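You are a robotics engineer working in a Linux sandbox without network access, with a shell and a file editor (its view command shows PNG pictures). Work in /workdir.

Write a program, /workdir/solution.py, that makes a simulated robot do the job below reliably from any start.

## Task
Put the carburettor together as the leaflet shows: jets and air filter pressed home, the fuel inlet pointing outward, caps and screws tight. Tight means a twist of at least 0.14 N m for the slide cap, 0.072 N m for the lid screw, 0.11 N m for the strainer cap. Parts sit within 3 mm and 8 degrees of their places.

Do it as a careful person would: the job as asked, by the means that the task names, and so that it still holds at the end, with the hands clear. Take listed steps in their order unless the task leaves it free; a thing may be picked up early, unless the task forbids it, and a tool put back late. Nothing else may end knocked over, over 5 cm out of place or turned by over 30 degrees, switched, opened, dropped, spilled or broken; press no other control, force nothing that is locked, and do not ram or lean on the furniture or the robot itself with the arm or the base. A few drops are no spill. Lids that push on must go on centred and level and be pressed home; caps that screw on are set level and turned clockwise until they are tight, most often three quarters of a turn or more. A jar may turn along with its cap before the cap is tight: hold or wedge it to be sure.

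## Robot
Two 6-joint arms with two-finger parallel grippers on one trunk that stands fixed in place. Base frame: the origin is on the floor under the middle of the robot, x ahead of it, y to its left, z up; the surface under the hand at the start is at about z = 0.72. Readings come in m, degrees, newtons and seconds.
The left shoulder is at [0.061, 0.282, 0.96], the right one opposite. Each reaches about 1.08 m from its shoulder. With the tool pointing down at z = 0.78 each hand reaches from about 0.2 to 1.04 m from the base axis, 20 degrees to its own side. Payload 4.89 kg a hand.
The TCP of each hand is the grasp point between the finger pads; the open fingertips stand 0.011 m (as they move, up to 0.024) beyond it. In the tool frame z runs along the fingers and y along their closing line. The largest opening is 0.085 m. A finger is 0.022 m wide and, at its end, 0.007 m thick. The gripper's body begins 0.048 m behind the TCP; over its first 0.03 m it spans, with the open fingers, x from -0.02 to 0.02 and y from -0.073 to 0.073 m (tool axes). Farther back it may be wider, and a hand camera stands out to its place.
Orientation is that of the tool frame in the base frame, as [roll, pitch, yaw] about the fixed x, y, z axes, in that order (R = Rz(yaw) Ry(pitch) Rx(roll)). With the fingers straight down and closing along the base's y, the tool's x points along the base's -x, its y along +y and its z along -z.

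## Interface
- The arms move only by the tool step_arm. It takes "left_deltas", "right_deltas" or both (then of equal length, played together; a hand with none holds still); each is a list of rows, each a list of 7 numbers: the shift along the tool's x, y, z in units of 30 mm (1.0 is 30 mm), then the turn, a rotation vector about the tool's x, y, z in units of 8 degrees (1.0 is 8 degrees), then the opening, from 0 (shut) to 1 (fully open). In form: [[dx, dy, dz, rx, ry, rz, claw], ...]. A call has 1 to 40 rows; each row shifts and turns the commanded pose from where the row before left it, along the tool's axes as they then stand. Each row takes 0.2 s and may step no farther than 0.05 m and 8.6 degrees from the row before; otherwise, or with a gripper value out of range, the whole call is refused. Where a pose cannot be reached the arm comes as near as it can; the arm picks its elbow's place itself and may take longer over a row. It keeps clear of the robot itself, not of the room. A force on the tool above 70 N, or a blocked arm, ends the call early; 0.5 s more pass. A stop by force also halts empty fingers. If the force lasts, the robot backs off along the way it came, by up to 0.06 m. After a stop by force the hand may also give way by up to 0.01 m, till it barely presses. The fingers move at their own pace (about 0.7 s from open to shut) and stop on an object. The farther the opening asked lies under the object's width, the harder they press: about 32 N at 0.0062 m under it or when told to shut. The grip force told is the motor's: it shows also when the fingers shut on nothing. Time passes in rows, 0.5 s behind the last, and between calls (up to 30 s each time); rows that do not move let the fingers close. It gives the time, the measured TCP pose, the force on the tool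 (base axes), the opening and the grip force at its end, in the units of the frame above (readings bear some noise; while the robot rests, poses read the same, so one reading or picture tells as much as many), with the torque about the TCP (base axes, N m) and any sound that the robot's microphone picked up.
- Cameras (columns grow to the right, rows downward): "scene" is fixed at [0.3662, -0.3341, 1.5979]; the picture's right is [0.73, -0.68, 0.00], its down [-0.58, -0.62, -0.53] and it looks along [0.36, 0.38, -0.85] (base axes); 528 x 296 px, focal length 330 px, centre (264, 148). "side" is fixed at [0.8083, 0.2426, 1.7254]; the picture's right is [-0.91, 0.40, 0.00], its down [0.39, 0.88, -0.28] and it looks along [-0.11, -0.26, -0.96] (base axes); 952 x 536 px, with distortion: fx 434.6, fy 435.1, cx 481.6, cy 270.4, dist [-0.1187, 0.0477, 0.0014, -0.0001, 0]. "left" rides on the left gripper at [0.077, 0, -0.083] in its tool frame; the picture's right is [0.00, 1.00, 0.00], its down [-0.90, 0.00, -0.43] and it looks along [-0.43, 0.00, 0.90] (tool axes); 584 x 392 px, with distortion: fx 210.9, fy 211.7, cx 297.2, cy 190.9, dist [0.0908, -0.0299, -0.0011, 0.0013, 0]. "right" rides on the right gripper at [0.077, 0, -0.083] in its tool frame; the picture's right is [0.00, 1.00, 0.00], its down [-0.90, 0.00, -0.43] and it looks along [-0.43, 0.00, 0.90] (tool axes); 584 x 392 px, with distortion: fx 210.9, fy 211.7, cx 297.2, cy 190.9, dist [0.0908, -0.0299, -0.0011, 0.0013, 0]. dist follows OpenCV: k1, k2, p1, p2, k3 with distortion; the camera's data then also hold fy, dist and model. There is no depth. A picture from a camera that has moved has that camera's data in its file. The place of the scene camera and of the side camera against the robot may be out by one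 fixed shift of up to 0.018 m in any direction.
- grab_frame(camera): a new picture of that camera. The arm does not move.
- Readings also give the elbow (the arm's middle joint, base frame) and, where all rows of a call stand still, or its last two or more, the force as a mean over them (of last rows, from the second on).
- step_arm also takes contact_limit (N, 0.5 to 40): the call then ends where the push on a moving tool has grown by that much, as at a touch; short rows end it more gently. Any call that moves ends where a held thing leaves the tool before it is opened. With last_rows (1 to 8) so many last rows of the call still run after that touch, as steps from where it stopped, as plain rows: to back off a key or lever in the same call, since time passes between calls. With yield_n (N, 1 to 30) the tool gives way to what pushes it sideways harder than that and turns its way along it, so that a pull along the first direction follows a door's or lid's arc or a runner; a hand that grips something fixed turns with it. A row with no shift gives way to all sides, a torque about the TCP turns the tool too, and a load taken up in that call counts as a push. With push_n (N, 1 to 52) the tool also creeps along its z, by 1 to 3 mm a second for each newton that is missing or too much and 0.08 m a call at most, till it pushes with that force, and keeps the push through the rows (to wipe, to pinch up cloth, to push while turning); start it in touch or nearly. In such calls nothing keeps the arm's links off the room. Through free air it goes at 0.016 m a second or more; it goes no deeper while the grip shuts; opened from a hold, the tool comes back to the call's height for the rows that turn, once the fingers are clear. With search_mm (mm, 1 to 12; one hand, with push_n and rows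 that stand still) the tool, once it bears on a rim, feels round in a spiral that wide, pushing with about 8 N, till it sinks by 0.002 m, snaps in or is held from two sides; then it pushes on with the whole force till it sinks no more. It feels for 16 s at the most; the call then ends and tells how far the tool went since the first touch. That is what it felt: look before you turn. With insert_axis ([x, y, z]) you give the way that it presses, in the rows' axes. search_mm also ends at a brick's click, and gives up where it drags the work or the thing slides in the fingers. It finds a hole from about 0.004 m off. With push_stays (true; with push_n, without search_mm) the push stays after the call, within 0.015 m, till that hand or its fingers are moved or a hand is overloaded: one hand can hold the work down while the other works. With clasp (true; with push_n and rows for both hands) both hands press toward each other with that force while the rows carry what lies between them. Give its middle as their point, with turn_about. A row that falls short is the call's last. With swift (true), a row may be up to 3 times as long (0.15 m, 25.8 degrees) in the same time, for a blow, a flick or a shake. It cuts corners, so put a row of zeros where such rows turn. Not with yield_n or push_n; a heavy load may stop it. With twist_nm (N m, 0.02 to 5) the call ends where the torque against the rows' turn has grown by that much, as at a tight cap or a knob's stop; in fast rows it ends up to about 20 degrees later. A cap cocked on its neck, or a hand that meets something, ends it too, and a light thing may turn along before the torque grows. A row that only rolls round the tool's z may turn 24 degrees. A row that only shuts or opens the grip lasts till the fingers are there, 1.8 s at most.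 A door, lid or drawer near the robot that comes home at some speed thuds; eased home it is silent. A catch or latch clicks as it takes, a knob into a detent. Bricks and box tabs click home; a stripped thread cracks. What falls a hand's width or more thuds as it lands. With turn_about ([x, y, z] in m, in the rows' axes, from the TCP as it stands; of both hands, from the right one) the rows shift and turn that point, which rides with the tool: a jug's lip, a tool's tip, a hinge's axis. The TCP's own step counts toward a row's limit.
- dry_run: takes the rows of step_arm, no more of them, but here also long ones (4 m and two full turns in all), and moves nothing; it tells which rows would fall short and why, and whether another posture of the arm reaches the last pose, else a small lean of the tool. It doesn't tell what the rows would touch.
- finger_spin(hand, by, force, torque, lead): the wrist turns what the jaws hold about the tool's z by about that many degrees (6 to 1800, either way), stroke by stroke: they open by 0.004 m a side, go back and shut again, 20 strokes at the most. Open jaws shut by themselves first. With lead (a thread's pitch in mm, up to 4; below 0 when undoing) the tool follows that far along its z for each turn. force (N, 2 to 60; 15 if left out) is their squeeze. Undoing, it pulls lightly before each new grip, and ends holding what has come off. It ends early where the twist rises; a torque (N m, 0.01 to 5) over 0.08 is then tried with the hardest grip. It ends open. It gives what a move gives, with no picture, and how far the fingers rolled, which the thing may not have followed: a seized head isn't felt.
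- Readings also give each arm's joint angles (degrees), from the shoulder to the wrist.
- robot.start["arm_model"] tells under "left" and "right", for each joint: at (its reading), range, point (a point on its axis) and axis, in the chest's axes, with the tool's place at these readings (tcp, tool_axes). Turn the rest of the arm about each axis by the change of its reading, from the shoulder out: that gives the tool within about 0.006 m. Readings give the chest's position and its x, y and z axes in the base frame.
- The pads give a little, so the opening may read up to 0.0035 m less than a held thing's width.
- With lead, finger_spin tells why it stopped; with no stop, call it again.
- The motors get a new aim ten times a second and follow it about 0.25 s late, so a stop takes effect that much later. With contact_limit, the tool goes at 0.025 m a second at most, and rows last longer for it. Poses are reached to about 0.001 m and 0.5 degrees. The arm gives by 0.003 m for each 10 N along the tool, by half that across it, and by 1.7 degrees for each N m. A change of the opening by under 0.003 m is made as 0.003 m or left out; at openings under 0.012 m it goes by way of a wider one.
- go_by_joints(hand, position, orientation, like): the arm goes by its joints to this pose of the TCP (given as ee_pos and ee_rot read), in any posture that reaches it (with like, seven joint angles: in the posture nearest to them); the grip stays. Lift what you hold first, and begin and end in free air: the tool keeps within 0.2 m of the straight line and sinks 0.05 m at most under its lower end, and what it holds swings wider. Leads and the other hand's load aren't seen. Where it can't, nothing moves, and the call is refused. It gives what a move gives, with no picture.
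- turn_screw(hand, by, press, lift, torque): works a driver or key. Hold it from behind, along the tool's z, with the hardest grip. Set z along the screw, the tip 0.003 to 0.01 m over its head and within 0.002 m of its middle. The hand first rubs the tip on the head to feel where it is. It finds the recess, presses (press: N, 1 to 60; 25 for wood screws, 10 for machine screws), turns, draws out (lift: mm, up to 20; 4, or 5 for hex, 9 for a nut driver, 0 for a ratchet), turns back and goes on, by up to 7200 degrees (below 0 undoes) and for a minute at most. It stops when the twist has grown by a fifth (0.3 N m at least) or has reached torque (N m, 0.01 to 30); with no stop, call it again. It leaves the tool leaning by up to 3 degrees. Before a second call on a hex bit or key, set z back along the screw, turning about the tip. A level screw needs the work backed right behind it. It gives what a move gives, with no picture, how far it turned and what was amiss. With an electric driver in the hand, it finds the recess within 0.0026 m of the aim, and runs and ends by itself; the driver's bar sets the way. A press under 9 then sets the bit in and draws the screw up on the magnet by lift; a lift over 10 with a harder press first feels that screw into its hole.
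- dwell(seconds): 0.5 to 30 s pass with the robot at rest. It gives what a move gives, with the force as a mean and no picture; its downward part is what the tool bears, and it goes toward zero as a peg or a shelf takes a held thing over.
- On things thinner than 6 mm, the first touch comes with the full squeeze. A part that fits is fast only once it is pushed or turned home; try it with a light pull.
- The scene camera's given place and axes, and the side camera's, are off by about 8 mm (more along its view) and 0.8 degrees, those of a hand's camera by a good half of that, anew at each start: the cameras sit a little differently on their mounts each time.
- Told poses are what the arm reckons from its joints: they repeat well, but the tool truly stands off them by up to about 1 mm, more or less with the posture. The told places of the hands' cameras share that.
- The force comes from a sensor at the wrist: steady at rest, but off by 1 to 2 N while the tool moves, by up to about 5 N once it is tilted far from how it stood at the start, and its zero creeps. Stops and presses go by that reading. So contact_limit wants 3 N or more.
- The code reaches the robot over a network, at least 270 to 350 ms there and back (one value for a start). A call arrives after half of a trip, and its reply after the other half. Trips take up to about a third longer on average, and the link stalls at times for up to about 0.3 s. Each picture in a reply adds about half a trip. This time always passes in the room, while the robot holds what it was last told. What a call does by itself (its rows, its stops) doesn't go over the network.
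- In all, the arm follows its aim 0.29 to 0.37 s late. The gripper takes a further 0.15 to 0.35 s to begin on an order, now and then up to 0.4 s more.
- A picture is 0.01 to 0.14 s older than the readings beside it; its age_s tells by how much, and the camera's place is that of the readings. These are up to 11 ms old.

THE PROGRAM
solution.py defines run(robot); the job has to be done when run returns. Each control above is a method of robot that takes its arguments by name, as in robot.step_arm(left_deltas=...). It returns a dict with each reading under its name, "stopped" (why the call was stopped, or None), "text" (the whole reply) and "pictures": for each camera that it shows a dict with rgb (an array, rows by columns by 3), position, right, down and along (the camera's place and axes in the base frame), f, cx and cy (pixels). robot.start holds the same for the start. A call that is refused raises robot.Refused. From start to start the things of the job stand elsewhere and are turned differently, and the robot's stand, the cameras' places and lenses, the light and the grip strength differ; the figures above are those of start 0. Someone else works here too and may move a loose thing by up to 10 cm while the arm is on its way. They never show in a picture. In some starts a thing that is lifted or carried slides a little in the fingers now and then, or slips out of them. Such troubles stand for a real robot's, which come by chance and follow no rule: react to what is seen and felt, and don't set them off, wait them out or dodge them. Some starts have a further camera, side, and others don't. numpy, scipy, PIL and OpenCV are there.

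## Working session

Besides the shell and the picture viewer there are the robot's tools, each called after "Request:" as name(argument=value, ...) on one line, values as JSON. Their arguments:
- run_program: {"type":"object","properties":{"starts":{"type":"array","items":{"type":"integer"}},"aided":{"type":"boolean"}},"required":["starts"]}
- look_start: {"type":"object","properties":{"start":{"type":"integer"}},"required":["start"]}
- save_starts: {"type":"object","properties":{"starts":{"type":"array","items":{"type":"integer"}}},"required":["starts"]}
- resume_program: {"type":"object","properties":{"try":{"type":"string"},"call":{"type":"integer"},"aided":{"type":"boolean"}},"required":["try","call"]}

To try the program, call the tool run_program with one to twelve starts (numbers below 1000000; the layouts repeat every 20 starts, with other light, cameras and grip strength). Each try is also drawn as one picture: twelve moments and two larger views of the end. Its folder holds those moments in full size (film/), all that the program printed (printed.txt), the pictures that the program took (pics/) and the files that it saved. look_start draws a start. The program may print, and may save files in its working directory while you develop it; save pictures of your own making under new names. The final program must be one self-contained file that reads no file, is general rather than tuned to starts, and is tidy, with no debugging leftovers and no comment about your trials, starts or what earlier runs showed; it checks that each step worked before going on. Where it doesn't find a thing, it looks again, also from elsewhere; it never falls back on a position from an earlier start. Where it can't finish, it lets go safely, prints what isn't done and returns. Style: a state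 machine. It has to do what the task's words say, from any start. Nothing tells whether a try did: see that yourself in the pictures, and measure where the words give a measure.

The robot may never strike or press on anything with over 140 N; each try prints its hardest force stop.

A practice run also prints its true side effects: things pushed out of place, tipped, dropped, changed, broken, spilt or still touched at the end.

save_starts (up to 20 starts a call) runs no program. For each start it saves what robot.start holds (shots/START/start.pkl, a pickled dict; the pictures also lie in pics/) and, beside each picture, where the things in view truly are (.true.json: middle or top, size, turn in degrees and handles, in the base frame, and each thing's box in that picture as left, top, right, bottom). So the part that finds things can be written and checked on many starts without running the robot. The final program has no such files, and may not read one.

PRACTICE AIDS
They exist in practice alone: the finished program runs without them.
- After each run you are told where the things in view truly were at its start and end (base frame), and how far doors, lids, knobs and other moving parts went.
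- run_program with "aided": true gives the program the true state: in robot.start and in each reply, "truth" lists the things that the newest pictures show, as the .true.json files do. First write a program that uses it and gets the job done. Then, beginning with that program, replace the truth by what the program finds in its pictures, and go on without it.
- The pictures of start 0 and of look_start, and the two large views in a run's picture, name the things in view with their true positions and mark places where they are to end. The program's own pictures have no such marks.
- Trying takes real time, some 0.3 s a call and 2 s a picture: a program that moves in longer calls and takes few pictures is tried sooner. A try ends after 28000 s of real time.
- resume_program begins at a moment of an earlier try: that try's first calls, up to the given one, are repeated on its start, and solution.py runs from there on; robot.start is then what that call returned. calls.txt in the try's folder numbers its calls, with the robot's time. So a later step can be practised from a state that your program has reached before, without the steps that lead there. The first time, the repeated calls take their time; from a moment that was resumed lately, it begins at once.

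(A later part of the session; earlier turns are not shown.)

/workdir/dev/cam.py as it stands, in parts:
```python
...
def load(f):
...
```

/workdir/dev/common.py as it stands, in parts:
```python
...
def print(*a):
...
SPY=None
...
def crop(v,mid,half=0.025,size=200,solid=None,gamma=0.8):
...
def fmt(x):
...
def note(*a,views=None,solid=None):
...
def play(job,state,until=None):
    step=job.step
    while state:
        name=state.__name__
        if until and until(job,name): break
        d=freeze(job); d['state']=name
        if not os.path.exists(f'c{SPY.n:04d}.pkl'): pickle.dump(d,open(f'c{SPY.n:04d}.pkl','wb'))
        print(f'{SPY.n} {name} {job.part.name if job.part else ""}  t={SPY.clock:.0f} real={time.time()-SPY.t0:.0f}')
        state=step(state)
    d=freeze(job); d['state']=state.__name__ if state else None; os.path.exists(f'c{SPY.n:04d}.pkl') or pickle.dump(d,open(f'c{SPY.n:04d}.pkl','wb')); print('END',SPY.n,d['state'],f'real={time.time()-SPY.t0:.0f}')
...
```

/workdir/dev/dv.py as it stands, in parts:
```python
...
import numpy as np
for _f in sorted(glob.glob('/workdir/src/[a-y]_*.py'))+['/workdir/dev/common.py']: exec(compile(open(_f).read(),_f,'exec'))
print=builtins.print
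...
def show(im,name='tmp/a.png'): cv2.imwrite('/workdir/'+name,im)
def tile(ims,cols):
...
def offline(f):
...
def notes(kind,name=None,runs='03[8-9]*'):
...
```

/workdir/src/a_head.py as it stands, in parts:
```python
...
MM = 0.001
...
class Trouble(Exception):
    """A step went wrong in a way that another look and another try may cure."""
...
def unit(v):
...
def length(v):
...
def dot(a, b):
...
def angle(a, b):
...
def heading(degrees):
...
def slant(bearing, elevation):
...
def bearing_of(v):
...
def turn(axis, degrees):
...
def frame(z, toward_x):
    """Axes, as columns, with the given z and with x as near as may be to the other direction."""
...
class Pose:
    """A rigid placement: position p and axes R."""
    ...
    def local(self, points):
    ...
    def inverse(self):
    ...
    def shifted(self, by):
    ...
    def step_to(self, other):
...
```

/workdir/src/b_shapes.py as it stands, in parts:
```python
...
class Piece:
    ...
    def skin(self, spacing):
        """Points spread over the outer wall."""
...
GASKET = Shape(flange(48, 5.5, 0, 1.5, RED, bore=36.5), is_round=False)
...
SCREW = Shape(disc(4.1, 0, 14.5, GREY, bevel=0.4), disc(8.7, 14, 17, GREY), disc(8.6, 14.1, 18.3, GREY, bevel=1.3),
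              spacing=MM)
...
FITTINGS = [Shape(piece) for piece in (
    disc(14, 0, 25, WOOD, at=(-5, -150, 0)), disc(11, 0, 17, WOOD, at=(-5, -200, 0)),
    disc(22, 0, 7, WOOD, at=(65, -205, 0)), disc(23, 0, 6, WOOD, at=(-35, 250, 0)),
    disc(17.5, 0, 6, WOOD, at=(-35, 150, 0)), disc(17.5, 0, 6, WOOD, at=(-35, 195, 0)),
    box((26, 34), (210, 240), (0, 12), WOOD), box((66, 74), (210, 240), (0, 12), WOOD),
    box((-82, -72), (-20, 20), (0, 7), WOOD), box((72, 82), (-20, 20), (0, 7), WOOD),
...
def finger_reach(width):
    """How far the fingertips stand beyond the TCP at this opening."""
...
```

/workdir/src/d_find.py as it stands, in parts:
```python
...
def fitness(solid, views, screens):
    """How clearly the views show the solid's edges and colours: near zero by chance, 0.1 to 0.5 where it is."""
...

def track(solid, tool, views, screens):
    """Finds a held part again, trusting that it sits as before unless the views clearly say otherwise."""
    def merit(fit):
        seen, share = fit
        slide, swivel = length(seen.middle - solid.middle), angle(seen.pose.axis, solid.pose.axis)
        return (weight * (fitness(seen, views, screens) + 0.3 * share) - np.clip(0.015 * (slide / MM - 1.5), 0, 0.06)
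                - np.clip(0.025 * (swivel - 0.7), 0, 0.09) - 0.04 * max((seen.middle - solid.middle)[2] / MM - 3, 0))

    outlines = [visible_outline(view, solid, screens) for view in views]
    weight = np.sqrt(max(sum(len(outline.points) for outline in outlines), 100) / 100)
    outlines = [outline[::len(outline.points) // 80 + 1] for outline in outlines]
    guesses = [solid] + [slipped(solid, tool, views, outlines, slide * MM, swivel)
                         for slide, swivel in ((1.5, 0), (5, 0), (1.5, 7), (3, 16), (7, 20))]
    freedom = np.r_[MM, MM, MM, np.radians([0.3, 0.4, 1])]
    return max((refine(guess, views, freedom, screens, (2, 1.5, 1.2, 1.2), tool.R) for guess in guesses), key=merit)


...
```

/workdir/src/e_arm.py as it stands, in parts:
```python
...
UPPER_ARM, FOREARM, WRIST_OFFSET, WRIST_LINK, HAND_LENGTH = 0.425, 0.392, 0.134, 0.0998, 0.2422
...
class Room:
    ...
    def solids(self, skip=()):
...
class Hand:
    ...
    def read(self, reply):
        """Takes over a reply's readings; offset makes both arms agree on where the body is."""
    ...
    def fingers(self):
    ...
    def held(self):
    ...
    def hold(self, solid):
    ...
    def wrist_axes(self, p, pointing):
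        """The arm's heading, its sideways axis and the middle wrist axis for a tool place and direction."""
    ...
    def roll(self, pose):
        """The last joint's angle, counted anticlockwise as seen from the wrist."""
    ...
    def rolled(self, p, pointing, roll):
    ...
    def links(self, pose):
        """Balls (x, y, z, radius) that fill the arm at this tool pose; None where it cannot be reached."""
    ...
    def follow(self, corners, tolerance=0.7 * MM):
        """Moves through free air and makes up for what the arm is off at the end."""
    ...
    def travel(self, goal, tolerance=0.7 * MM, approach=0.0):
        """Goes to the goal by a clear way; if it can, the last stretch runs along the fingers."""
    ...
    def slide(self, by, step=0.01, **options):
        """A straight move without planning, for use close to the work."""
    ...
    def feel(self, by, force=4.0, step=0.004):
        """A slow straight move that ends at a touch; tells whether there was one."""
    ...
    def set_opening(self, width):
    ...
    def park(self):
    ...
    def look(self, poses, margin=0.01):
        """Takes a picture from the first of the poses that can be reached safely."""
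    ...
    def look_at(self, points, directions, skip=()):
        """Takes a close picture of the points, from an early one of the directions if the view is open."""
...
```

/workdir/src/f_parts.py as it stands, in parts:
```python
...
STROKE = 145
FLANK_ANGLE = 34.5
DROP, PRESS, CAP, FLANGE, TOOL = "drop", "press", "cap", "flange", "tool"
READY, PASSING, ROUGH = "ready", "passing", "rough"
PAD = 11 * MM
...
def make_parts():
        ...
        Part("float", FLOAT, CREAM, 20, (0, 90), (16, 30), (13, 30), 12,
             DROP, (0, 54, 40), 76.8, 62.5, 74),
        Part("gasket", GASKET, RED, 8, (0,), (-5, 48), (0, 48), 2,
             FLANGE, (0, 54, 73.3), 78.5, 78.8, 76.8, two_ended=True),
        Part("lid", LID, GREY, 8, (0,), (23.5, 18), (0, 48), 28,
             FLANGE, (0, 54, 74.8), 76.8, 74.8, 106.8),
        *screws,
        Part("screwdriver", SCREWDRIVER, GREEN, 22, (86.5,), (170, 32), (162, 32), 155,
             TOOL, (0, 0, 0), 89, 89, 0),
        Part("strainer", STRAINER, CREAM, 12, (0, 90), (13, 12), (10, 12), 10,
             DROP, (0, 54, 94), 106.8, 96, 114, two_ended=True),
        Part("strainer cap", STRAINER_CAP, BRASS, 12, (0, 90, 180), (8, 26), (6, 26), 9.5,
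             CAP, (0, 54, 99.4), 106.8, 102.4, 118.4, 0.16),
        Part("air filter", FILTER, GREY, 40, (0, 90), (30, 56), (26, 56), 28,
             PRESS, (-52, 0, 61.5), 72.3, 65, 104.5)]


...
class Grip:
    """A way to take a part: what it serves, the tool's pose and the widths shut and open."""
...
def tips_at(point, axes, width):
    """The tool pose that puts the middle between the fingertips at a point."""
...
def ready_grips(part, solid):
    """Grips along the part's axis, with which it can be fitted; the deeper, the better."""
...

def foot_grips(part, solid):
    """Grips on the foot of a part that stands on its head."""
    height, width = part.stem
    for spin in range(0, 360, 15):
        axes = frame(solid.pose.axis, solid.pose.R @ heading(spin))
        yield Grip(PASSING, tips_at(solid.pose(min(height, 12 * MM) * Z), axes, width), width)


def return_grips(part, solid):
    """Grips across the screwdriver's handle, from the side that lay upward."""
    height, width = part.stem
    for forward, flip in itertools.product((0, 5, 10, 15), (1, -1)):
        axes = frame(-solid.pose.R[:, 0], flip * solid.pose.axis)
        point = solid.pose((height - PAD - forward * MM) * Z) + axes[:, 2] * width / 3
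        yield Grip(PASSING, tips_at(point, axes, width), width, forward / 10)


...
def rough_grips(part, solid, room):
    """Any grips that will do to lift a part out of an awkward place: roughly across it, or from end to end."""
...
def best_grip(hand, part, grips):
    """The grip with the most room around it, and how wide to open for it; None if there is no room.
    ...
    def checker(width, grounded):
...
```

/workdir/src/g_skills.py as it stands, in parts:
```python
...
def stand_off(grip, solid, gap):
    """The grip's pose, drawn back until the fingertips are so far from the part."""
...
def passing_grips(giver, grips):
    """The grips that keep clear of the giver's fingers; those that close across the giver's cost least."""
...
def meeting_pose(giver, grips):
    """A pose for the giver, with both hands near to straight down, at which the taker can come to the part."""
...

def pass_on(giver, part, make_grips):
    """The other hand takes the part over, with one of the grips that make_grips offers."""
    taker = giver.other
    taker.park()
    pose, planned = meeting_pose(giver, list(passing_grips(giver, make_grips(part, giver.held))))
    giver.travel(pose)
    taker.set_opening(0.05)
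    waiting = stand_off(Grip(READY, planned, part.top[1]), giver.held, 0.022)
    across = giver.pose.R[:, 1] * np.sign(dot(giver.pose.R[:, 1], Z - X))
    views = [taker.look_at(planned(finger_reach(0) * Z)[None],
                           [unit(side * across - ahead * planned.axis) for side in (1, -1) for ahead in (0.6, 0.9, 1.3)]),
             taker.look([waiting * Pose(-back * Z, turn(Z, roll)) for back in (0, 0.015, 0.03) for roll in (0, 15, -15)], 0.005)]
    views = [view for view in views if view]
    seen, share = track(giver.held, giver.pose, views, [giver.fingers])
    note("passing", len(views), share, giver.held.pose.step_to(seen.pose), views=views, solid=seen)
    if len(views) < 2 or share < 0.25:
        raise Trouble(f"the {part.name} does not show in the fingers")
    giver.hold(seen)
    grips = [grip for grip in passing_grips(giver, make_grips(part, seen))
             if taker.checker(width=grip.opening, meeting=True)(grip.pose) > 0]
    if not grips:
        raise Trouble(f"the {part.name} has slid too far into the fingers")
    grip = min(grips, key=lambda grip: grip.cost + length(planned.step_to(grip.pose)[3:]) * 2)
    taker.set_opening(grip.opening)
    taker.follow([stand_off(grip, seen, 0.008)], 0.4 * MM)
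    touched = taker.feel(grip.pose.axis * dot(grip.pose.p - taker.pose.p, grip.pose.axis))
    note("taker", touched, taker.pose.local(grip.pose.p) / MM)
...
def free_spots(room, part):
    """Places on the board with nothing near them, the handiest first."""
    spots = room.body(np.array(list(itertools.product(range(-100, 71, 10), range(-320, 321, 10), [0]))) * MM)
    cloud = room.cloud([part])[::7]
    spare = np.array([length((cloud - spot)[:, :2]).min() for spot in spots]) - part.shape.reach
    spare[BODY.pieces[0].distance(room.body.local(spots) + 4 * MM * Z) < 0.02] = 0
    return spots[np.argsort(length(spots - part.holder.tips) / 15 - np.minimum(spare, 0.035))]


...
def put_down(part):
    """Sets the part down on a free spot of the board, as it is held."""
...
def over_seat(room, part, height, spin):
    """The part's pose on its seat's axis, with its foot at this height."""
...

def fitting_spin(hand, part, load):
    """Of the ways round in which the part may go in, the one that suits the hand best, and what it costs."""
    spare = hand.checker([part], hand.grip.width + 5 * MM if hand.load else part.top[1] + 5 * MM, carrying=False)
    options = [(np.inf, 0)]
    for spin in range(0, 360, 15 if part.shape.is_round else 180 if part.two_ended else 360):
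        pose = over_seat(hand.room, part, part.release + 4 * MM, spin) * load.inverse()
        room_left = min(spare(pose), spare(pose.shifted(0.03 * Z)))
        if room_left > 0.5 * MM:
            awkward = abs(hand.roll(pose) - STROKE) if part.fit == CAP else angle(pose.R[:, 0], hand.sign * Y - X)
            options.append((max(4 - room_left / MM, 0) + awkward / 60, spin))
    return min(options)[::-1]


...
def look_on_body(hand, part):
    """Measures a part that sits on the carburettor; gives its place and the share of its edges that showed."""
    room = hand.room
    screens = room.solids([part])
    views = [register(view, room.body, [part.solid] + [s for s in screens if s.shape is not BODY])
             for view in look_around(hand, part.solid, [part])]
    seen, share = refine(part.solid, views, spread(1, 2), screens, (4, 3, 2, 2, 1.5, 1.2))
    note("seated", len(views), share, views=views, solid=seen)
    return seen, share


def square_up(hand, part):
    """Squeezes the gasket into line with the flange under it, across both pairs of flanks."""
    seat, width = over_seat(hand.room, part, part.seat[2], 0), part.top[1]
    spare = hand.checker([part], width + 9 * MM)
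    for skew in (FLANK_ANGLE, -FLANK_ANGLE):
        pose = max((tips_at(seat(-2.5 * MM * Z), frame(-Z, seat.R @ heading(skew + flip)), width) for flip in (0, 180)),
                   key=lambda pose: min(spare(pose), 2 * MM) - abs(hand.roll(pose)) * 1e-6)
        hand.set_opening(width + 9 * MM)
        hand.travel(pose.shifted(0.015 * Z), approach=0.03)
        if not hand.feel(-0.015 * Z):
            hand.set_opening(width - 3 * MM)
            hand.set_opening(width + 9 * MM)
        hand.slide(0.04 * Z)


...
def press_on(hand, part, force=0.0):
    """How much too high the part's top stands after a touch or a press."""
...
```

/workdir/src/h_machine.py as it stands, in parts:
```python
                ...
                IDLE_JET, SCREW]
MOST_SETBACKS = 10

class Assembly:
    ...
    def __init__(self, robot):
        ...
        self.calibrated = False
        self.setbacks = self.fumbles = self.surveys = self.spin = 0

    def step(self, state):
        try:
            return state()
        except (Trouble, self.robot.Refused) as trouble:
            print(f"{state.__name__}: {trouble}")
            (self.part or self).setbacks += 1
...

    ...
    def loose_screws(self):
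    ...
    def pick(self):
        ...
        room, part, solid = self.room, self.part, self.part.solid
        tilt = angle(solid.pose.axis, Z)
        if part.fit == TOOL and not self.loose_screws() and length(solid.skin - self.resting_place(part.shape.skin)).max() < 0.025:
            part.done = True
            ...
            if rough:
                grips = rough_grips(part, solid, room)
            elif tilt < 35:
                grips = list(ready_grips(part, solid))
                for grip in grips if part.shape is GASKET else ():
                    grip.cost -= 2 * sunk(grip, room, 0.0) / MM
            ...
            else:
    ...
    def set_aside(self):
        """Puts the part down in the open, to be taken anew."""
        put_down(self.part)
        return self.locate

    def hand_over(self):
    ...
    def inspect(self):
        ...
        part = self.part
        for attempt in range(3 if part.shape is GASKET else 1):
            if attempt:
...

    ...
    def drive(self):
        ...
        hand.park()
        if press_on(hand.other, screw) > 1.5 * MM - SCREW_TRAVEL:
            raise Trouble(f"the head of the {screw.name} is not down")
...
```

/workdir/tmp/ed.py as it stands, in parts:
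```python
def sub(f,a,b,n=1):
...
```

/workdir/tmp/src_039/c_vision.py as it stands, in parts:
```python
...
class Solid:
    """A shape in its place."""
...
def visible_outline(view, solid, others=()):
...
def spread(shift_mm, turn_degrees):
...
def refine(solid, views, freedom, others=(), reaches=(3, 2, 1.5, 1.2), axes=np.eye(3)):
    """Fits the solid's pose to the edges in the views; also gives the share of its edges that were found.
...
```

View /workdir/tmp/a.png

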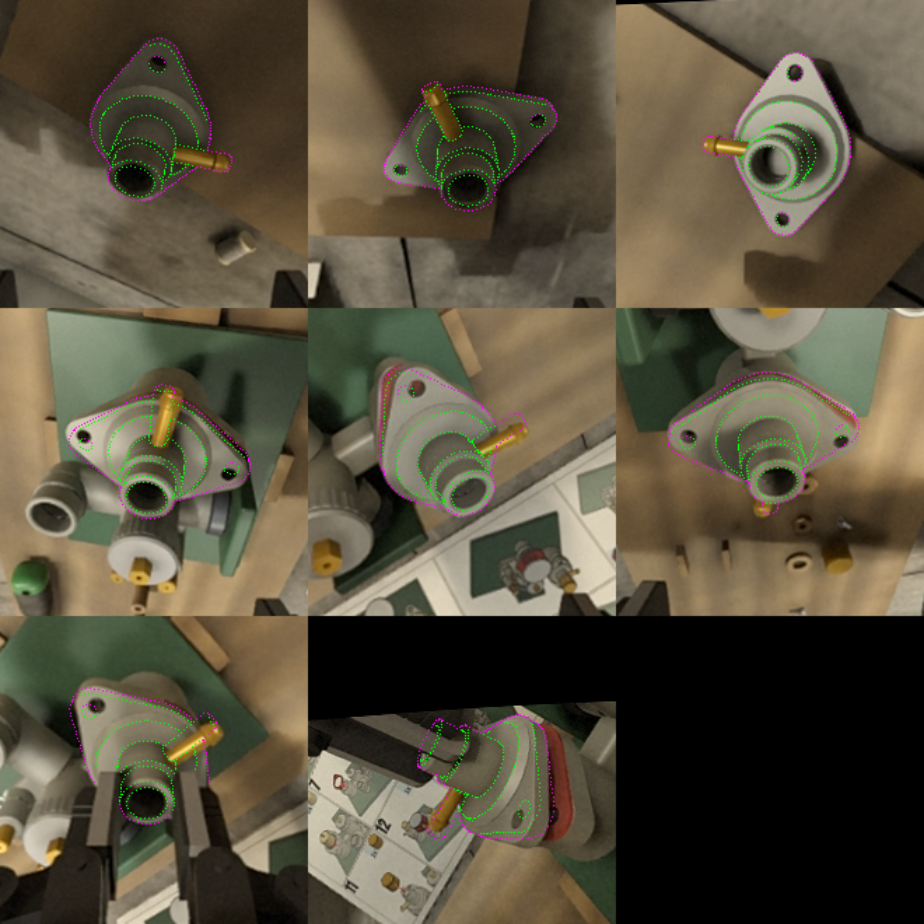

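```bash
cd /workdir; cp -r src tmp/src_040; cat tmp/ed.py; cat > tmp/e1.py <<'E'
exec(open('/workdir/tmp/ed.py').read())
# yaw multi-start
sub('d','''    freedom = np.r_[MM, MM, MM, np.radians([0.3, 0.4, 1])]
''','''    guesses += [] if solid.shape.is_round else spun(solid)
    freedom = np.r_[MM, MM, MM, np.radians([0.3, 0.4, 1])]
''')
sub('d','''def track(solid, tool, views, screens):''','''def spun(solid):
    """The solid turned a little about its axis, by various angles."""
    return [Solid(solid.shape, solid.pose * Pose(R=turn(Z, degrees))) for degrees in (-16, -12, -8, -4, 4, 8, 12, 16)]


def track(solid, tool, views, screens):''')
sub('g','''    seen, share = refine(part.solid, views, spread(1, 2), screens, (4, 3, 2, 2, 1.5, 1.2))
''','''    shifted = [Solid(part.shape, part.solid.pose.shifted(3 * MM * side)) for side in heading(np.arange(0, 360, 60))]
    seen, share = max((refine(guess, views, spread(1, 2), screens, (3, 2, 2, 1.5, 1.2))
                       for guess in [part.solid] + (shifted if part.shape.is_round else spun(part.solid))),
                      key=lambda fit: fitness(fit[0], views, screens) + 0.3 * fit[1])
''')
sub('g','''"""Squeezes the gasket into line with the flange under it, across both pairs of flanks."""
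    seat, width = over_seat(hand.room, part, part.seat[2], 0), part.top[1]''','''"""Squeezes the gasket or the lid into line with the flange under it, across both pairs of flanks."""
    seat, width = over_seat(hand.room, part, FLANGE_TOP, 0), FLANGE_WIDTH''')
sub('f','FLANK_ANGLE = 34.5\n','FLANK_ANGLE, FLANGE_WIDTH, FLANGE_TOP = 34.5, 48 * MM, 73.3 * MM\n')
sub('h','for attempt in range(3 if part.shape is GASKET else 1):','for attempt in range(3):')
# gasket margin
sub('g','if room_left > 0.5 * MM:','if room_left > (-MM if part.shape is GASKET else 0.5 * MM):')
# reach
sub('g','''def fitting_spin(hand, part, load):''','''def reaches_seat(hand, part):
    """Whether the arm is long enough to hold the part well over its seat."""
    tips = over_seat(hand.room, part, part.entry + part.top[0] + 0.03, 0).p
    return hand.links(hand.rolled(tips + finger_reach(0) * Z, -Z, 0)) is not None


def fitting_spin(hand, part, load):''')
sub('f','TOOL, (0, 0, 0), 89, 89, 0)','TOOL, (30, 54, 71), 89, 89, 0)')
sub('h','''                grips = rough_grips(part, solid, room)
            elif tilt < 35:''','''                grips = rough_grips(part, solid, room)
            elif not (is_spare or reaches_seat(hand if tilt < 35 else hand.other, part)):
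                continue
            elif tilt < 35:''')
sub('h','''        tilt = angle(solid.pose.axis, Z)
        if part.fit == TOOL and not self.loose_screws() and length(''','''        tilt, is_spare = angle(solid.pose.axis, Z), part.fit == TOOL and not self.loose_screws()
        if is_spare and length(''')
sub('h','if press_on(hand.other, screw) > 1.5','if reaches_seat(hand.other, screw) and press_on(hand.other, screw) > 1.5')
# caps on loops
sub('h','''        put_down(self.part)
        return self.locate''','''        put_down(self.part)
        self.part.setbacks += 1
        return self.locate''')
sub('h','MOST_SETBACKS = 10','MOST_SETBACKS, MOST_STEPS = 14, 450')
sub('h','self.setbacks = self.fumbles = self.surveys = self.spin = 0','self.steps = self.setbacks = self.fumbles = self.surveys = self.spin = 0')
sub('h','''    def step(self, state):
        try:''','''    def step(self, state):
        self.steps += 1
        if self.steps > MOST_STEPS or state == self.locate and self.part.setbacks > MOST_SETBACKS:
            state = self.finish
        try:''')
# touch in the handover
sub('g','''def pass_on(giver, part, make_grips):''','''def feel_end(hand, solid, axes):
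    """Touches the top of a solid with the shut fingers, and so corrects its place along its axis."""
    axis = solid.pose.axis
    top = solid.pose(solid.shape.skin[:, 2].max() * Z)
    hand.set_opening(0.0)
    hand.follow([tips_at(top + 7 * MM * axis, axes, 0.0)], 0.4 * MM)
    touched = hand.feel(-0.012 * axis)
    error = dot(hand.tips - top, axis)
    note("felt end", touched, error / MM)
    hand.slide(0.008 * axis)
    if not touched:
        raise Trouble("nothing is to be felt in the other hand's fingers")
    return Solid(solid.shape, solid.pose.shifted(error * axis))


def pass_on(giver, part, make_grips):''')
sub('g','''    giver.hold(seen)
    grips = [grip''','''    if part.shape is SCREW:
        seen = feel_end(taker, seen, frame(-seen.pose.axis, planned.R[:, 0]))
    giver.hold(seen)
    grips = [grip''')
E
python3 tmp/e1.py; python3 - <<'E'
import re
p='/workdir/dev/common.py'; s=open(p).read()
s=s.replace("        if until and until(job,name): break\n","        if until and until(job,name) or time.time()-SPY.t0>3300: break\n")
open(p,'w').write(s)
E
cat > tmp/g4.py <<'E'
exec(open('/workdir/dev/dv.py').read())
for name in ('chamber lid','lid gasket'):
  for kind in ('held','seated'):
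    for f in notes(kind,name,'040*'):
        job,views,solid=offline(f[len('/workdir/runs/'):-4]); room=job.room; part=job.part
        tr_=pickle.load(open(f,'rb'))['truth'][name][0]
        t0=time.time()
        if kind=='held':
            hand=part.holder; hand.pose=views[0].fingers.pose
            screens=[hand.fingers,*(s for s in room.solids() if s.shape not in FITTINGS)]
            seen,share=track(hand.held,hand.pose,views,screens)
        else:
            screens=room.solids([part])
            seen,share=max((refine(g,views,spread(1,2),screens,(3,2,2,1.5,1.2)) for g in [part.solid]+spun(part.solid)),key=lambda fit: fitness(fit[0],views,screens)+.3*fit[1])
        print(f[14:],name,round(share,2),fmt(solid.pose.step_to(seen.pose)),'yaw',round(bearing_of(seen.pose.R[:,0]),1),tr_['yaw'],round(time.time()-t0,1))
E
python3 tmp/g4.py
```

```text
def sub(f,a,b,n=1):
    f=f if '/' in f else [g for g in __import__('glob').glob('/workdir/src/*.py') if g.split('/')[-1].startswith(f)][0]
    s=open(f).read(); assert s.count(a)>=1,(f,a[:80]); assert n==0 or s.count(a)==1,('several',f,a[:80]); open(f,'w').write(s.replace(a,b))
def between(f,a,b,new):
    f=f if '/' in f else [g for g in __import__('glob').glob('/workdir/src/*.py') if g.split('/')[-1].startswith(f)][0]
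    s=open(f).read(); i=s.index(a); j=s.index(b,i+1) if b else len(s); open(f,'w').write(s[:i]+new+s[j:])
040_start30/n0492_held.pkl chamber lid 0.63 [ 0.  0. -0.]mm [ 0.  -0.   0.1]deg yaw -0.4 -98.0 6.9
040_start32/n0476_held.pkl chamber lid 0.71 [-0.  0. -0.]mm [0.1 0.2 0.1]deg yaw -0.0 -89.0 7.1
040_start34/n0491_held.pkl chamber lid 0.7 [-0.  0. -0.]mm [ 0.1  0.1 -0. ]deg yaw -0.7 -90.0 7.3
040_start37/n0521_held.pkl chamber lid 0.66 [ 0. -0. -0.]mm [0. 0. 0.]deg yaw -1.3 -91.0 7.1
040_start39/n0586_held.pkl chamber lid 0.69 [-0.1 -0.   0.1]mm [-0.1 -0.   0.1]deg yaw -0.6 -90.0 6.9
040_start41/n0492_held.pkl chamber lid 0.68 [ 0. -0. -0.]mm [-0.  -0.   0.1]deg yaw -0.2 -90.0 6.9
040_start42/n0540_held.pkl chamber lid 0.67 [-0. -0.  0.]mm [-0.1 -0.  -0.1]deg yaw 1.0 -89.0 6.9
040_start43/n0479_held.pkl chamber lid 0.69 [-0. -0. -0.]mm [-0.   0.  -0.1]deg yaw 0.4 -90.0 7.2
040_start30/n0515_seated.pkl chamber lid 0.59 [-0.2  0.9  0.5]mm [ 1.5  0.4 -7.2]deg yaw -8.0 -98.0 6.1
040_start32/n0497_seated.pkl chamber lid 0.62 [-0.  0.  0.]mm [ 0. -0.  0.]deg yaw 0.5 -89.0 6.2
040_start34/n0513_seated.pkl chamber lid 0.61 [0.  0.  0.1]mm [-0.1  0.  -0. ]deg yaw -0.0 -90.0 6.4
040_start37/n0542_seated.pkl chamber lid 0.6 [0. 0. 0.]mm [0.1 0.  0. ]deg yaw 1.2 -89.0 6.2
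040_start39/n0607_seated.pkl chamber lid 0.6 [-0.  0. -0.]mm [0.1 0.1 0. ]deg yaw 0.7 -90.0 6.0
040_start41/n0515_seated.pkl chamber lid 0.62 [-0. -0. -0.]mm [-0.1 -0.   0.1]deg yaw 0.1 -90.0 6.2
040_start42/n0560_seated.pkl chamber lid 0.71 [-0.  0.  0.]mm [ 0.  -0.  -0.2]deg yaw -0.5 -90.0 6.1
040_start43/n0500_seated.pkl chamber lid 0.75 [-0. -0. -0.]mm [-0.   0.   0.1]deg yaw -0.5 -90.0 6.2
040_start30/n0453_held.pkl lid gasket 0.77 [0. 0. 0.]mm [0. 0. 0.]deg yaw -179.2 -89.0 4.3
040_start32/n0430_held.pkl lid gasket 0.73 [0. 0. 0.]mm [-0.   0.1  0. ]deg yaw 0.9 -88.0 4.3
040_start34/n0435_held.pkl lid gasket 0.66 [0. 0. 0.]mm [0.  0.2 0. ]deg yaw 0.6 90.0 4.2
040_start37/n0459_held.pkl lid gasket 0.62 [-0.  0.  0.]mm [-0.   0.1  0. ]deg yaw -0.3 89.0 4.0
040_start39/n0522_held.pkl lid gasket 0.63 [ 0.  -0.   0.2]mm [-0.1  0.  -1.7]deg yaw 177.3 -92.0 4.2
040_start41/n0406_held.pkl lid gasket 0.71 [ 0.  0. -0.]mm [ 0. -0.  0.]deg yaw 0.1 -91.0 4.2
040_start42/n0499_held.pkl lid gasket 0.81 [ 0.   0.  -0.1]mm [-0.2  0.4  0.2]deg yaw -0.1 -90.0 4.2
040_start43/n0441_held.pkl lid gasket 0.68 [ 0.3 -0.2 -0.4]mm [-0.2 -1.   0.1]deg yaw 179.9 89.0 4.3
040_start30/n0472_seated.pkl lid gasket 0.86 [ 0. -0.  0.]mm [-0.   0.1  0. ]deg yaw 178.4 -91.0 2.9
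040_start32/n0446_seated.pkl lid gasket 0.85 [0. 0. 0.]mm [-0.   0.   0.2]deg yaw 2.8 -87.0 2.8
040_start34/n0451_seated.pkl lid gasket 0.84 [0. 0. 0.]mm [-0.   0.  -0.1]deg yaw -3.7 86.0 2.7
040_start34/n0470_seated.pkl lid gasket 0.87 [-0. -0.  0.]mm [ 0.1  0.  -0. ]deg yaw -0.3 90.0 2.3
040_start37/n0475_seated.pkl lid gasket 0.81 [-0. -0.  0.]mm [-0.  0. -0.]deg yaw -3.3 87.0 2.2
040_start37/n0496_seated.pkl lid gasket 0.85 [-0.  0.  0.]mm [0.1 0.  0.1]deg yaw -0.3 90.0 2.2
040_start39/n0539_seated.pkl lid gasket 0.88 [-0. -0.  0.]mm [0.1 0.  0.1]deg yaw 177.9 -92.0 2.3
040_start41/n0423_seated.pkl lid gasket 0.83 [ 0.  0. -0.]mm [ 0.  0. -0.]deg yaw -2.5 -93.0 2.2
040_start42/n0515_seated.pkl lid gasket 0.88 [-0. -0.  0.]mm [ 0. -0. -0.]deg yaw 1.7 -88.0 2.3
040_start43/n0457_seated.pkl lid gasket 0.87 [ 0. -0. -0.]mm [ 0.1  0.1 -0.3]deg yaw 176.9 87.0 2.3
```

```bash
cd /workdir; cat > tmp/g5.py <<'E'
exec(open('/workdir/dev/dv.py').read())
for f in ['040_start30/n0492_held','040_start32/n0476_held']:
    job,views,solid=offline(f); room=job.room; part=job.part
    hand=part.holder; hand.pose=views[0].fingers.pose
    screens=[hand.fingers,*(s for s in room.solids() if s.shape not in FITTINGS)]
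    freedom = np.r_[MM, MM, MM, np.radians([0.3, 0.4, 1])]
    ims=[]
    for g in [hand.held]+spun(hand.held):
        seen,share=refine(g, views, freedom, screens, (2, 1.5, 1.2, 1.2), hand.pose.R)
        print(round(bearing_of(g.pose.R[:,0]),1),round(share,2),round(fitness(seen,views,screens),3),fmt(hand.held.pose.step_to(seen.pose)),[round(fitness(seen,[v],screens),3) for v in views])
        if f[9]=='3' and f[10]=='0' and abs(bearing_of(g.pose.R[:,0])+4)<5: ims+=[crop(v,solid.middle,.05,400,seen) for v in views]
    if ims: show(tile(ims[:6],4))
E
python3 tmp/g5.py
```

```text
-0.1 0.46 0.045 [-0.  -0.  -0.5]mm [ 0.1 -0.  -1. ]deg [np.float64(0.076), np.float64(0.014)]
-16.1 0.47 0.022 [-0.2 -0.   0.3]mm [ -0.1   0.1 -15.7]deg [np.float64(0.062), np.float64(-0.016)]
-12.1 0.48 0.052 [-0.5  0.1  0.4]mm [ -0.1  -0.1 -11.7]deg [np.float64(0.113), np.float64(-0.003)]
-8.1 0.48 0.07 [-0.4  0.1  0.3]mm [-0.2 -0.1 -8.3]deg [np.float64(0.163), np.float64(-0.021)]
-4.1 0.46 0.062 [-0.   0.  -0.2]mm [ 0.1  0.1 -3.9]deg [np.float64(0.137), np.float64(-0.01)]
3.9 0.44 0.014 [-0.3 -0.  -0. ]mm [0.1 0.  3.8]deg [np.float64(0.029), np.float64(-0.003)]
7.9 0.45 0.004 [-0.2  0.   0.1]mm [ 0.1 -0.   7.6]deg [np.float64(0.021), np.float64(-0.013)]
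11.9 0.45 -0.005 [-0.  -0.  -0.3]mm [ 0.2 -0.1 11.5]deg [np.float64(0.011), np.float64(-0.023)]
15.9 0.47 -0.021 [-0.  -0.2  0. ]mm [-0.1 -0.1 16.1]deg [np.float64(-0.004), np.float64(-0.039)]
-0.0 0.7 0.213 [-0.9 -0.8  0.1]mm [-0.1 -0.2 -0. ]deg [np.float64(0.205), np.float64(0.221)]
-16.0 0.54 0.082 [-0.7 -0.6 -0. ]mm [ -0.1  -0.1 -16.4]deg [np.float64(0.059), np.float64(0.104)]
-12.0 0.57 0.094 [-0.8 -0.8  0. ]mm [ -0.2  -0.1 -11.9]deg [np.float64(0.071), np.float64(0.116)]
-8.0 0.56 0.107 [-0.7 -0.7 -0.1]mm [-0.1 -0.1 -8.6]deg [np.float64(0.081), np.float64(0.132)]
-4.0 0.58 0.153 [-0.8 -0.8 -0.1]mm [-0.2 -0.  -3.3]deg [np.float64(0.138), np.float64(0.166)]
4.0 0.67 0.215 [-0.9 -0.7  0. ]mm [-0.  -0.2  1.5]deg [np.float64(0.211), np.float64(0.219)]
8.0 0.56 0.153 [-0.9 -0.7  0.2]mm [-0.1  0.1  6.4]deg [np.float64(0.125), np.float64(0.179)]
12.0 0.58 0.112 [-0.8 -0.7  0.1]mm [-0.1  0.1 11.7]deg [np.float64(0.086), np.float64(0.137)]
16.0 0.55 0.092 [-0.8 -0.7  0. ]mm [-0.1  0.1 15.1]deg [np.float64(0.071), np.float64(0.112)]
```

```bash
cd /workdir; cat > tmp/e2.py <<'E'
exec(open('/workdir/tmp/ed.py').read())
sub('d','''    guesses += [] if solid.shape.is_round else spun(solid)
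    freedom = np.r_[MM, MM, MM, np.radians([0.3, 0.4, 1])]
    return max((refine(guess, views, freedom, screens, (2, 1.5, 1.2, 1.2), tool.R) for guess in guesses), key=merit)
''','''    best = best_of(guesses)
    return best if solid.shape.is_round else best_of([best[0]] + spun(best[0]))
''')
sub('d','''    outlines = [visible_outline(view, solid, screens) for view in views]
    weight =''','''    def best_of(starts):
        freedom = np.r_[MM, MM, MM, np.radians([0.3, 0.4, 1])]
        return max((refine(start, views, freedom, screens, (2, 1.5, 1.2, 1.2), tool.R) for start in starts), key=merit)

    outlines = [visible_outline(view, solid, screens) for view in views]
    weight =''')
E
python3 tmp/e2.py; sed -i "s/for kind in ('held','seated')/for kind in ('held',)/" tmp/g4.py; python3 tmp/g4.py
cat > tmp/g6.py <<'E'
exec(open('/workdir/dev/dv.py').read())
import collections
for f in ['040_start37/c0882']:
    job=offline(f); room=job.room; part=job.part; giver=part.holder; taker=giver.other
    grips=list(passing_grips(giver,ready_grips(part,giver.held))); print(len(grips),[round(g.cost,1) for g in sorted(grips,key=lambda g:g.cost)[:8]])
    grip=min(grips,key=lambda g:g.cost)
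    relative = giver.pose.inverse() * grip.pose
    between = frame(Z - relative.axis, (0.6, 0.8, 0.1))
    giver_spare=giver.checker(); res=collections.Counter()
    for place in itertools.product((-0.2,-0.14,-0.06),(-0.1,-0.03,0.04),(0.2,0.28,0.36,0.44)):
      for bearing,elevation in itertools.product((0,25,-25,50,-50),(0,15,-15,35,-35)):
        for spin in range(0,360,30):
            axes = frame(slant(bearing - 90 * giver.sign, elevation), Z) @ turn(Z, spin) @ between.T
            pose = Pose(room.body(place), axes)
            takes = [pose * relative * Pose(-back * Z) for back in (0, 0.06)]
            if any(hand.links(p) is None or abs(hand.roll(p)) > 150 for hand, p in ((giver, pose), *zip([taker] * 2, takes))): continue
            taker_spare = taker.checker(width=grip.opening, rival_pose=pose, meeting=True)
            ok=giver_spare(pose) > 0.015, taker_spare(takes[0]) > 0 , taker_spare(takes[1]) > 0.015
            res[place,bearing,elevation,tuple(map(bool,ok))]+=1; break
    for k,v in res.items():
        if all(k[3]): print(k)
    print(collections.Counter(k[3] for k in res))
E
python3 tmp/g6.py
```

```text
040_start30/n0492_held.pkl chamber lid 0.73 [-0.1 -0.1  0.1]mm [-0.2 -0.3 -7.8]deg yaw -8.3 -98.0 5.4
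040_start32/n0476_held.pkl chamber lid 0.7 [ 0.  0. -0.]mm [ 0.  -0.  -0.1]deg yaw -0.1 -89.0 5.9
040_start34/n0491_held.pkl chamber lid 0.68 [ 0. -0. -0.]mm [ 0.1 -0.  -0.2]deg yaw -0.9 -90.0 5.9
040_start37/n0521_held.pkl chamber lid 0.67 [ 0. -0.  0.]mm [-0.2 -0.  -0.3]deg yaw -1.6 -91.0 5.7
040_start39/n0586_held.pkl chamber lid 0.62 [0.2 0.  0.1]mm [-0.  -0.2  2.6]deg yaw 1.9 -90.0 5.6
040_start41/n0492_held.pkl chamber lid 0.69 [ 0.   0.2 -0. ]mm [ 0.3 -0.1 -0.3]deg yaw -0.6 -90.0 5.5
040_start42/n0540_held.pkl chamber lid 0.65 [ 0.   0.1 -0. ]mm [0.2 0.1 0. ]deg yaw 1.1 -89.0 5.7
040_start43/n0479_held.pkl chamber lid 0.68 [0.  0.1 0.1]mm [ 0.1 -0.   1.8]deg yaw 2.3 -90.0 6.0
040_start30/n0453_held.pkl lid gasket 0.75 [ 0.1 -0.  -0. ]mm [-0.  -0.1  0.1]deg yaw -179.0 -89.0 3.5
040_start32/n0430_held.pkl lid gasket 0.74 [-0.1 -0.  -0. ]mm [-0.1 -0.   0.1]deg yaw 0.9 -88.0 3.5
040_start34/n0435_held.pkl lid gasket 0.66 [ 0. -0.  0.]mm [-0.1  0.1  0.2]deg yaw 0.7 90.0 3.4
040_start37/n0459_held.pkl lid gasket 0.64 [-0.1  0.   0.1]mm [-0.   0.1 -0.1]deg yaw -0.4 89.0 3.4
040_start39/n0522_held.pkl lid gasket 0.65 [ 0.  -0.1 -0. ]mm [-0.2 -0.  -0.2]deg yaw 178.8 -92.0 3.6
040_start41/n0406_held.pkl lid gasket 0.73 [ 0.  0. -0.]mm [ 0.1 -0.1  0.1]deg yaw 0.2 -91.0 3.5
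040_start42/n0499_held.pkl lid gasket 0.81 [-0.   0.  -0.1]mm [-0.2  0.3  0.2]deg yaw -0.2 -90.0 3.5
040_start43/n0441_held.pkl lid gasket 0.7 [ 0.2 -0.1 -0.3]mm [-0.2 -1.  -0. ]deg yaw 179.8 89.0 3.5
72 [np.float64(-2.0), np.float64(-2.0), np.float64(-1.5), np.float64(-1.5), np.float64(-1.5), np.float64(-1.5), np.float64(-1.0), np.float64(-1.0)]
Counter()
```

```bash
cd /workdir; cat > tmp/e3.py <<'E'
exec(open('/workdir/tmp/ed.py').read())
sub('d','''    return best if solid.shape.is_round else best_of([best[0]] + spun(best[0]))
''','''    if not solid.shape.is_round:
        turned = best_of([best_of(spun(best[0]))[0]])
        best = turned if fitness(turned[0], views, screens) > fitness(best[0], views, screens) + 0.025 else best
    return best
''')
E
python3 tmp/e3.py; python3 tmp/g4.py | head -8
cat > tmp/g6.py <<'E'
exec(open('/workdir/dev/dv.py').read())
job=offline('040_start37/c0882'); room=job.room
def why(h,pose):
    ahead, sideways, middle = h.wrist_axes(pose.p, pose.axis)
    wrist = pose.p - HAND_LENGTH * pose.axis
    bend = wrist - WRIST_LINK * middle
    out, up = dot(bend - h.shoulder, ahead), bend[2] - h.shoulder[2]
    cosine = (out ** 2 + up ** 2 - UPPER_ARM ** 2 - FOREARM ** 2) / (2 * UPPER_ARM * FOREARM)
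    e = np.arccos(np.clip(cosine,-1,1))
    lean = np.arctan2(out, up) - np.arctan2(FOREARM * np.sin(e), UPPER_ARM + FOREARM * cosine)
    pitch = np.degrees(lean + e - np.arctan2(dot(middle, ahead), middle[2])) + 90
    return '%5.2f %5.2f %4d'%(cosine,dot(sideways,pose.axis),pitch)
print(room.body.p)
for place in [(-.14,-.03,.2),(-.14,-.03,.36),(-.06,-.03,.36)]:
  for b in (0,25,50,-25,-50):
    for el in (0,-25,25):
      p=room.body(place); d=slant(90+b,el)
      print(place,b,el,'R',why(job.hands[0],job.hands[0].rolled(p,d,0)),' L',why(job.hands[1],job.hands[1].rolled(p,-d,0)))
d=pickle.load(open('/workdir/shots/0/start.pkl','rb')); print(d['arm_model']['left']['range'],d['arm_model']['right']['range'])
E
python3 tmp/g6.py
```

```text
040_start30/n0492_held.pkl chamber lid 0.74 [-0.1 -0.1  0.1]mm [-0.2 -0.5 -7.5]deg yaw -8.0 -98.0 5.6
040_start32/n0476_held.pkl chamber lid 0.71 [-0.  0. -0.]mm [0.1 0.2 0.1]deg yaw -0.0 -89.0 5.9
040_start34/n0491_held.pkl chamber lid 0.7 [-0.  0. -0.]mm [ 0.1  0.1 -0. ]deg yaw -0.7 -90.0 6.1
040_start37/n0521_held.pkl chamber lid 0.66 [ 0. -0. -0.]mm [0. 0. 0.]deg yaw -1.3 -91.0 5.8
040_start39/n0586_held.pkl chamber lid 0.69 [-0.1 -0.   0.1]mm [-0.1 -0.   0.1]deg yaw -0.6 -90.0 6.0
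040_start41/n0492_held.pkl chamber lid 0.68 [ 0. -0. -0.]mm [-0.  -0.   0.1]deg yaw -0.2 -90.0 6.0
040_start42/n0540_held.pkl chamber lid 0.67 [-0. -0.  0.]mm [-0.1 -0.  -0.1]deg yaw 1.0 -89.0 5.9
040_start43/n0479_held.pkl chamber lid 0.69 [-0. -0. -0.]mm [-0.   0.  -0.1]deg yaw 0.4 -90.0 5.7
[0.7409 0.0493 0.732 ]
(-0.14, -0.03, 0.2) 0 0 R -0.01  0.99  240  L -0.05 -1.00  242
(-0.14, -0.03, 0.2) 0 -25 R -0.32  0.90  160  L  0.34 -0.90  309
(-0.14, -0.03, 0.2) 0 25 R  0.39  0.90  300  L -0.37 -0.90  152
(-0.14, -0.03, 0.2) 25 0 R  0.35  0.95   30  L -0.33 -0.86  253
(-0.14, -0.03, 0.2) 25 -25 R  0.05  0.87   93  L -0.01 -0.76  288
(-0.14, -0.03, 0.2) 25 25 R  0.71  0.87  329  L -0.50 -0.76  204
(-0.14, -0.03, 0.2) 50 0 R  0.78  0.78   14  L -0.45 -0.40  259
(-0.14, -0.03, 0.2) 50 -25 R  0.52  0.72   55  L -0.17 -0.34  284
(-0.14, -0.03, 0.2) 50 25 R  1.01  0.72  325  L -0.55 -0.34  221
(-0.14, -0.03, 0.2) -25 0 R -0.29  0.81  251  L  0.30 -0.93   31
(-0.14, -0.03, 0.2) -25 -25 R -0.45  0.71  205  L  0.63 -0.86  337
(-0.14, -0.03, 0.2) -25 25 R  0.04  0.71  284  L  0.02 -0.86   88
(-0.14, -0.03, 0.2) -50 0 R -0.39  0.32  256  L  0.72 -0.75   17
(-0.14, -0.03, 0.2) -50 -25 R -0.49  0.27  219  L  0.93 -0.69  338
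(-0.14, -0.03, 0.2) -50 25 R -0.10  0.27  280  L  0.48 -0.69   55
(-0.14, -0.03, 0.36) 0 0 R -0.06  0.99  225  L -0.10 -1.00  227
(-0.14, -0.03, 0.36) 0 -25 R -0.21  0.90  138  L  0.28 -0.90  297
(-0.14, -0.03, 0.36) 0 25 R  0.32  0.90  289  L -0.24 -0.90  129
(-0.14, -0.03, 0.36) 25 0 R  0.49  0.95   12  L -0.38 -0.86  235
(-0.14, -0.03, 0.36) 25 -25 R  0.24  0.87   73  L -0.13 -0.76  276
(-0.14, -0.03, 0.36) 25 25 R  0.71  0.87  317  L -0.43 -0.76  179
(-0.14, -0.03, 0.36) 50 0 R  0.93  0.78   -5  L -0.49 -0.40  239
(-0.14, -0.03, 0.36) 50 -25 R  0.75  0.72   35  L -0.30 -0.34  270
(-0.14, -0.03, 0.36) 50 25 R  1.04  0.72  314  L -0.49 -0.34  196
(-0.14, -0.03, 0.36) -25 0 R -0.33  0.81  234  L  0.44 -0.93   13
(-0.14, -0.03, 0.36) -25 -25 R -0.38  0.71  182  L  0.63 -0.86  324
(-0.14, -0.03, 0.36) -25 25 R -0.09  0.71  272  L  0.22 -0.86   68
(-0.14, -0.03, 0.36) -50 0 R -0.43  0.32  237  L  0.87 -0.75   -1
(-0.14, -0.03, 0.36) -50 -25 R -0.43  0.27  195  L  0.96 -0.69  324
(-0.14, -0.03, 0.36) -50 25 R -0.24  0.27  267  L  0.70 -0.69   34
(-0.06, -0.03, 0.36) 0 0 R  0.22  0.99  217  L  0.18 -1.00  218
(-0.06, -0.03, 0.36) 0 -25 R  0.03  0.90  131  L  0.60 -0.90  287
(-0.06, -0.03, 0.36) 0 25 R  0.64  0.90  279  L -0.00 -0.90  124
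(-0.06, -0.03, 0.36) 25 0 R  0.82  0.95    0  L -0.15 -0.86  228
(-0.06, -0.03, 0.36) 25 -25 R  0.53  0.87   64  L  0.14 -0.77  268
(-0.06, -0.03, 0.36) 25 25 R  1.06  0.87  295  L -0.23 -0.77  175
(-0.06, -0.03, 0.36) 50 0 R  1.30  0.77  -15  L -0.30 -0.44  233
(-0.06, -0.03, 0.36) 50 -25 R  1.09  0.71   14  L -0.08 -0.38  263
(-0.06, -0.03, 0.36) 50 25 R  1.42  0.71  316  L -0.31 -0.38  192
(-0.06, -0.03, 0.36) -25 0 R -0.10  0.83  227  L  0.77 -0.93    2
(-0.06, -0.03, 0.36) -25 -25 R -0.17  0.73  177  L  0.99 -0.85  303
(-0.06, -0.03, 0.36) -25 25 R  0.18  0.73  264  L  0.52 -0.85   60
(-0.06, -0.03, 0.36) -50 0 R -0.24  0.37  231  L  1.24 -0.74  -15
(-0.06, -0.03, 0.36) -50 -25 R -0.25  0.32  191  L  1.34 -0.68  317
(-0.06, -0.03, 0.36) -50 25 R -0.02  0.32  260  L  1.04 -0.68   12
[[-170.0, 170.0], [-95.0, 112.0], [0.0, 0.0], [2.0, 164.0], [-66.0, 273.0], [-170.0, 170.0], [-175.0, 175.0]] [[-170.0, 170.0], [-95.0, 112.0], [0.0, 0.0], [2.0, 164.0], [-66.0, 273.0], [-170.0, 170.0], [-175.0, 175.0]]
```

```bash
cd /workdir; cat > tmp/e4.py <<'E'
exec(open('/workdir/tmp/ed.py').read())
between('f','def foot_grips','def return_grips','''def foot_grips(part, solid):
    """Slanting grips on the foot of a part that stands on its head; a corner of the pads leads."""
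    height, width = part.stem
    axis, corner = solid.pose.axis, solid.pose(max(height, width / 2) * Z)
    for spin, pitch in itertools.product(range(0, 360, 15), (60, 52, 44, -60, -52, -44)):
        axes = frame(axis, solid.pose.R @ heading(spin)) @ turn(Y, pitch)
        middle = corner - PAD * np.sign(dot(axis, axes[:, 0])) * axes[:, 0]
        yield Grip(PASSING, tips_at(middle, axes, width), width, (60 - abs(pitch)) / 10)


''')
sub('g','range(-320, 321, 10)','range(-260, 261, 10)')
E
python3 tmp/e4.py; cat > tmp/g7.py <<'E'
exec(open('/workdir/dev/dv.py').read())
import sys
for f in sys.argv[1:]:
  for k in (0,1):
    job=offline(f); room=job.room; part=job.part; solid=part.solid; hand=job.hands[k]; t0=time.time()
    for h in job.hands: h.park()
    grip=best_grip(hand,part,foot_grips(part,solid))
    print(f,hand.side,(room.body.local(solid.middle)/MM).round(),grip and (round(angle(grip.pose.axis,-Z)),grip.opening,grip.cost),round(time.time()-t0))
    if not grip: continue
    try:
        hand.set_opening(grip.opening); hand.travel(stand_off(grip,solid,.012),.5*MM,.04); hand.follow([grip.pose])
        hand.set_opening(grip.width); hand.hold(solid); hand.grip=grip; part.holder=hand; hand.slide(.03*Z)
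        giver,taker=hand,hand.other
        pose,planned=meeting_pose(giver,list(passing_grips(giver,ready_grips(part,giver.held))))
        print('  meet',room.body.local(pose.p).round(2),pose.axis.round(2),planned.axis.round(2),round(time.time()-t0))
        giver.travel(pose); taker.set_opening(.05); taker.snap=lambda: True
        waiting = stand_off(Grip(READY, planned, part.top[1]), giver.held, 0.022)
        across = giver.pose.R[:, 1] * np.sign(dot(giver.pose.R[:, 1], Z - X))
        print('  ',[taker.look_at(planned(finger_reach(0) * Z)[None],[unit(side * across - ahead * planned.axis) for side in (1, -1) for ahead in (0.6, 0.9, 1.3)]),
             taker.look([waiting * Pose(-back * Z, turn(Z, roll)) for back in (0, 0.015, 0.03) for roll in (0, 15, -15)], 0.005)],round(time.time()-t0))
    except Trouble as e: print('  T',e)
E
grep -n "pick strainer cap" runs/040_start{37,42}/log.txt | head -3;  grep -m1 "pick strainer cap" runs/040_start42/log.txt
```

```text
runs/040_start37/log.txt:312:848 pick strainer cap  t=2646 real=1743
runs/040_start37/log.txt:320:871 pick strainer cap  t=2708 real=1776
runs/040_start37/log.txt:336:897 pick strainer cap  t=2774 real=1812
856 pick strainer cap  t=2757 real=1770
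```

```bash
cd /workdir; python3 tmp/g7.py 040_start37/c0848 040_start37/c0871 040_start42/c0856
```

```text
040_start37/c0848 right [-30. 432.  -3.] None 0
040_start37/c0848 left [-30. 432.  -3.] (52, np.float64(0.038000000000000006), 0.8) 1
  meet [-0.14 -0.03  0.2 ] [ 0.05 -0.9  -0.44] [ 0.05  0.9  -0.44] 1
   [True, True] 2
040_start37/c0871 right [-30. 320.   9.] (52, np.float64(0.038000000000000006), 0.8) 0
  meet [-0.14 -0.03  0.2 ] [-0.01  0.9  -0.44] [-0.01 -0.9  -0.44] 2
   [True, True] 3
040_start37/c0871 left [-30. 320.   9.] (60, np.float64(0.038000000000000006), 0.0) 0
  meet [-0.14 -0.03  0.2 ] [ 0.05 -0.87 -0.5 ] [ 0.05  0.87 -0.5 ] 1
   [True, True] 2
040_start42/c0856 right [ 19. 432.  -3.] None 0
040_start42/c0856 left [ 19. 432.  -3.] (52, np.float64(0.038000000000000006), 0.8) 1
  T no clear way for the left arm
```

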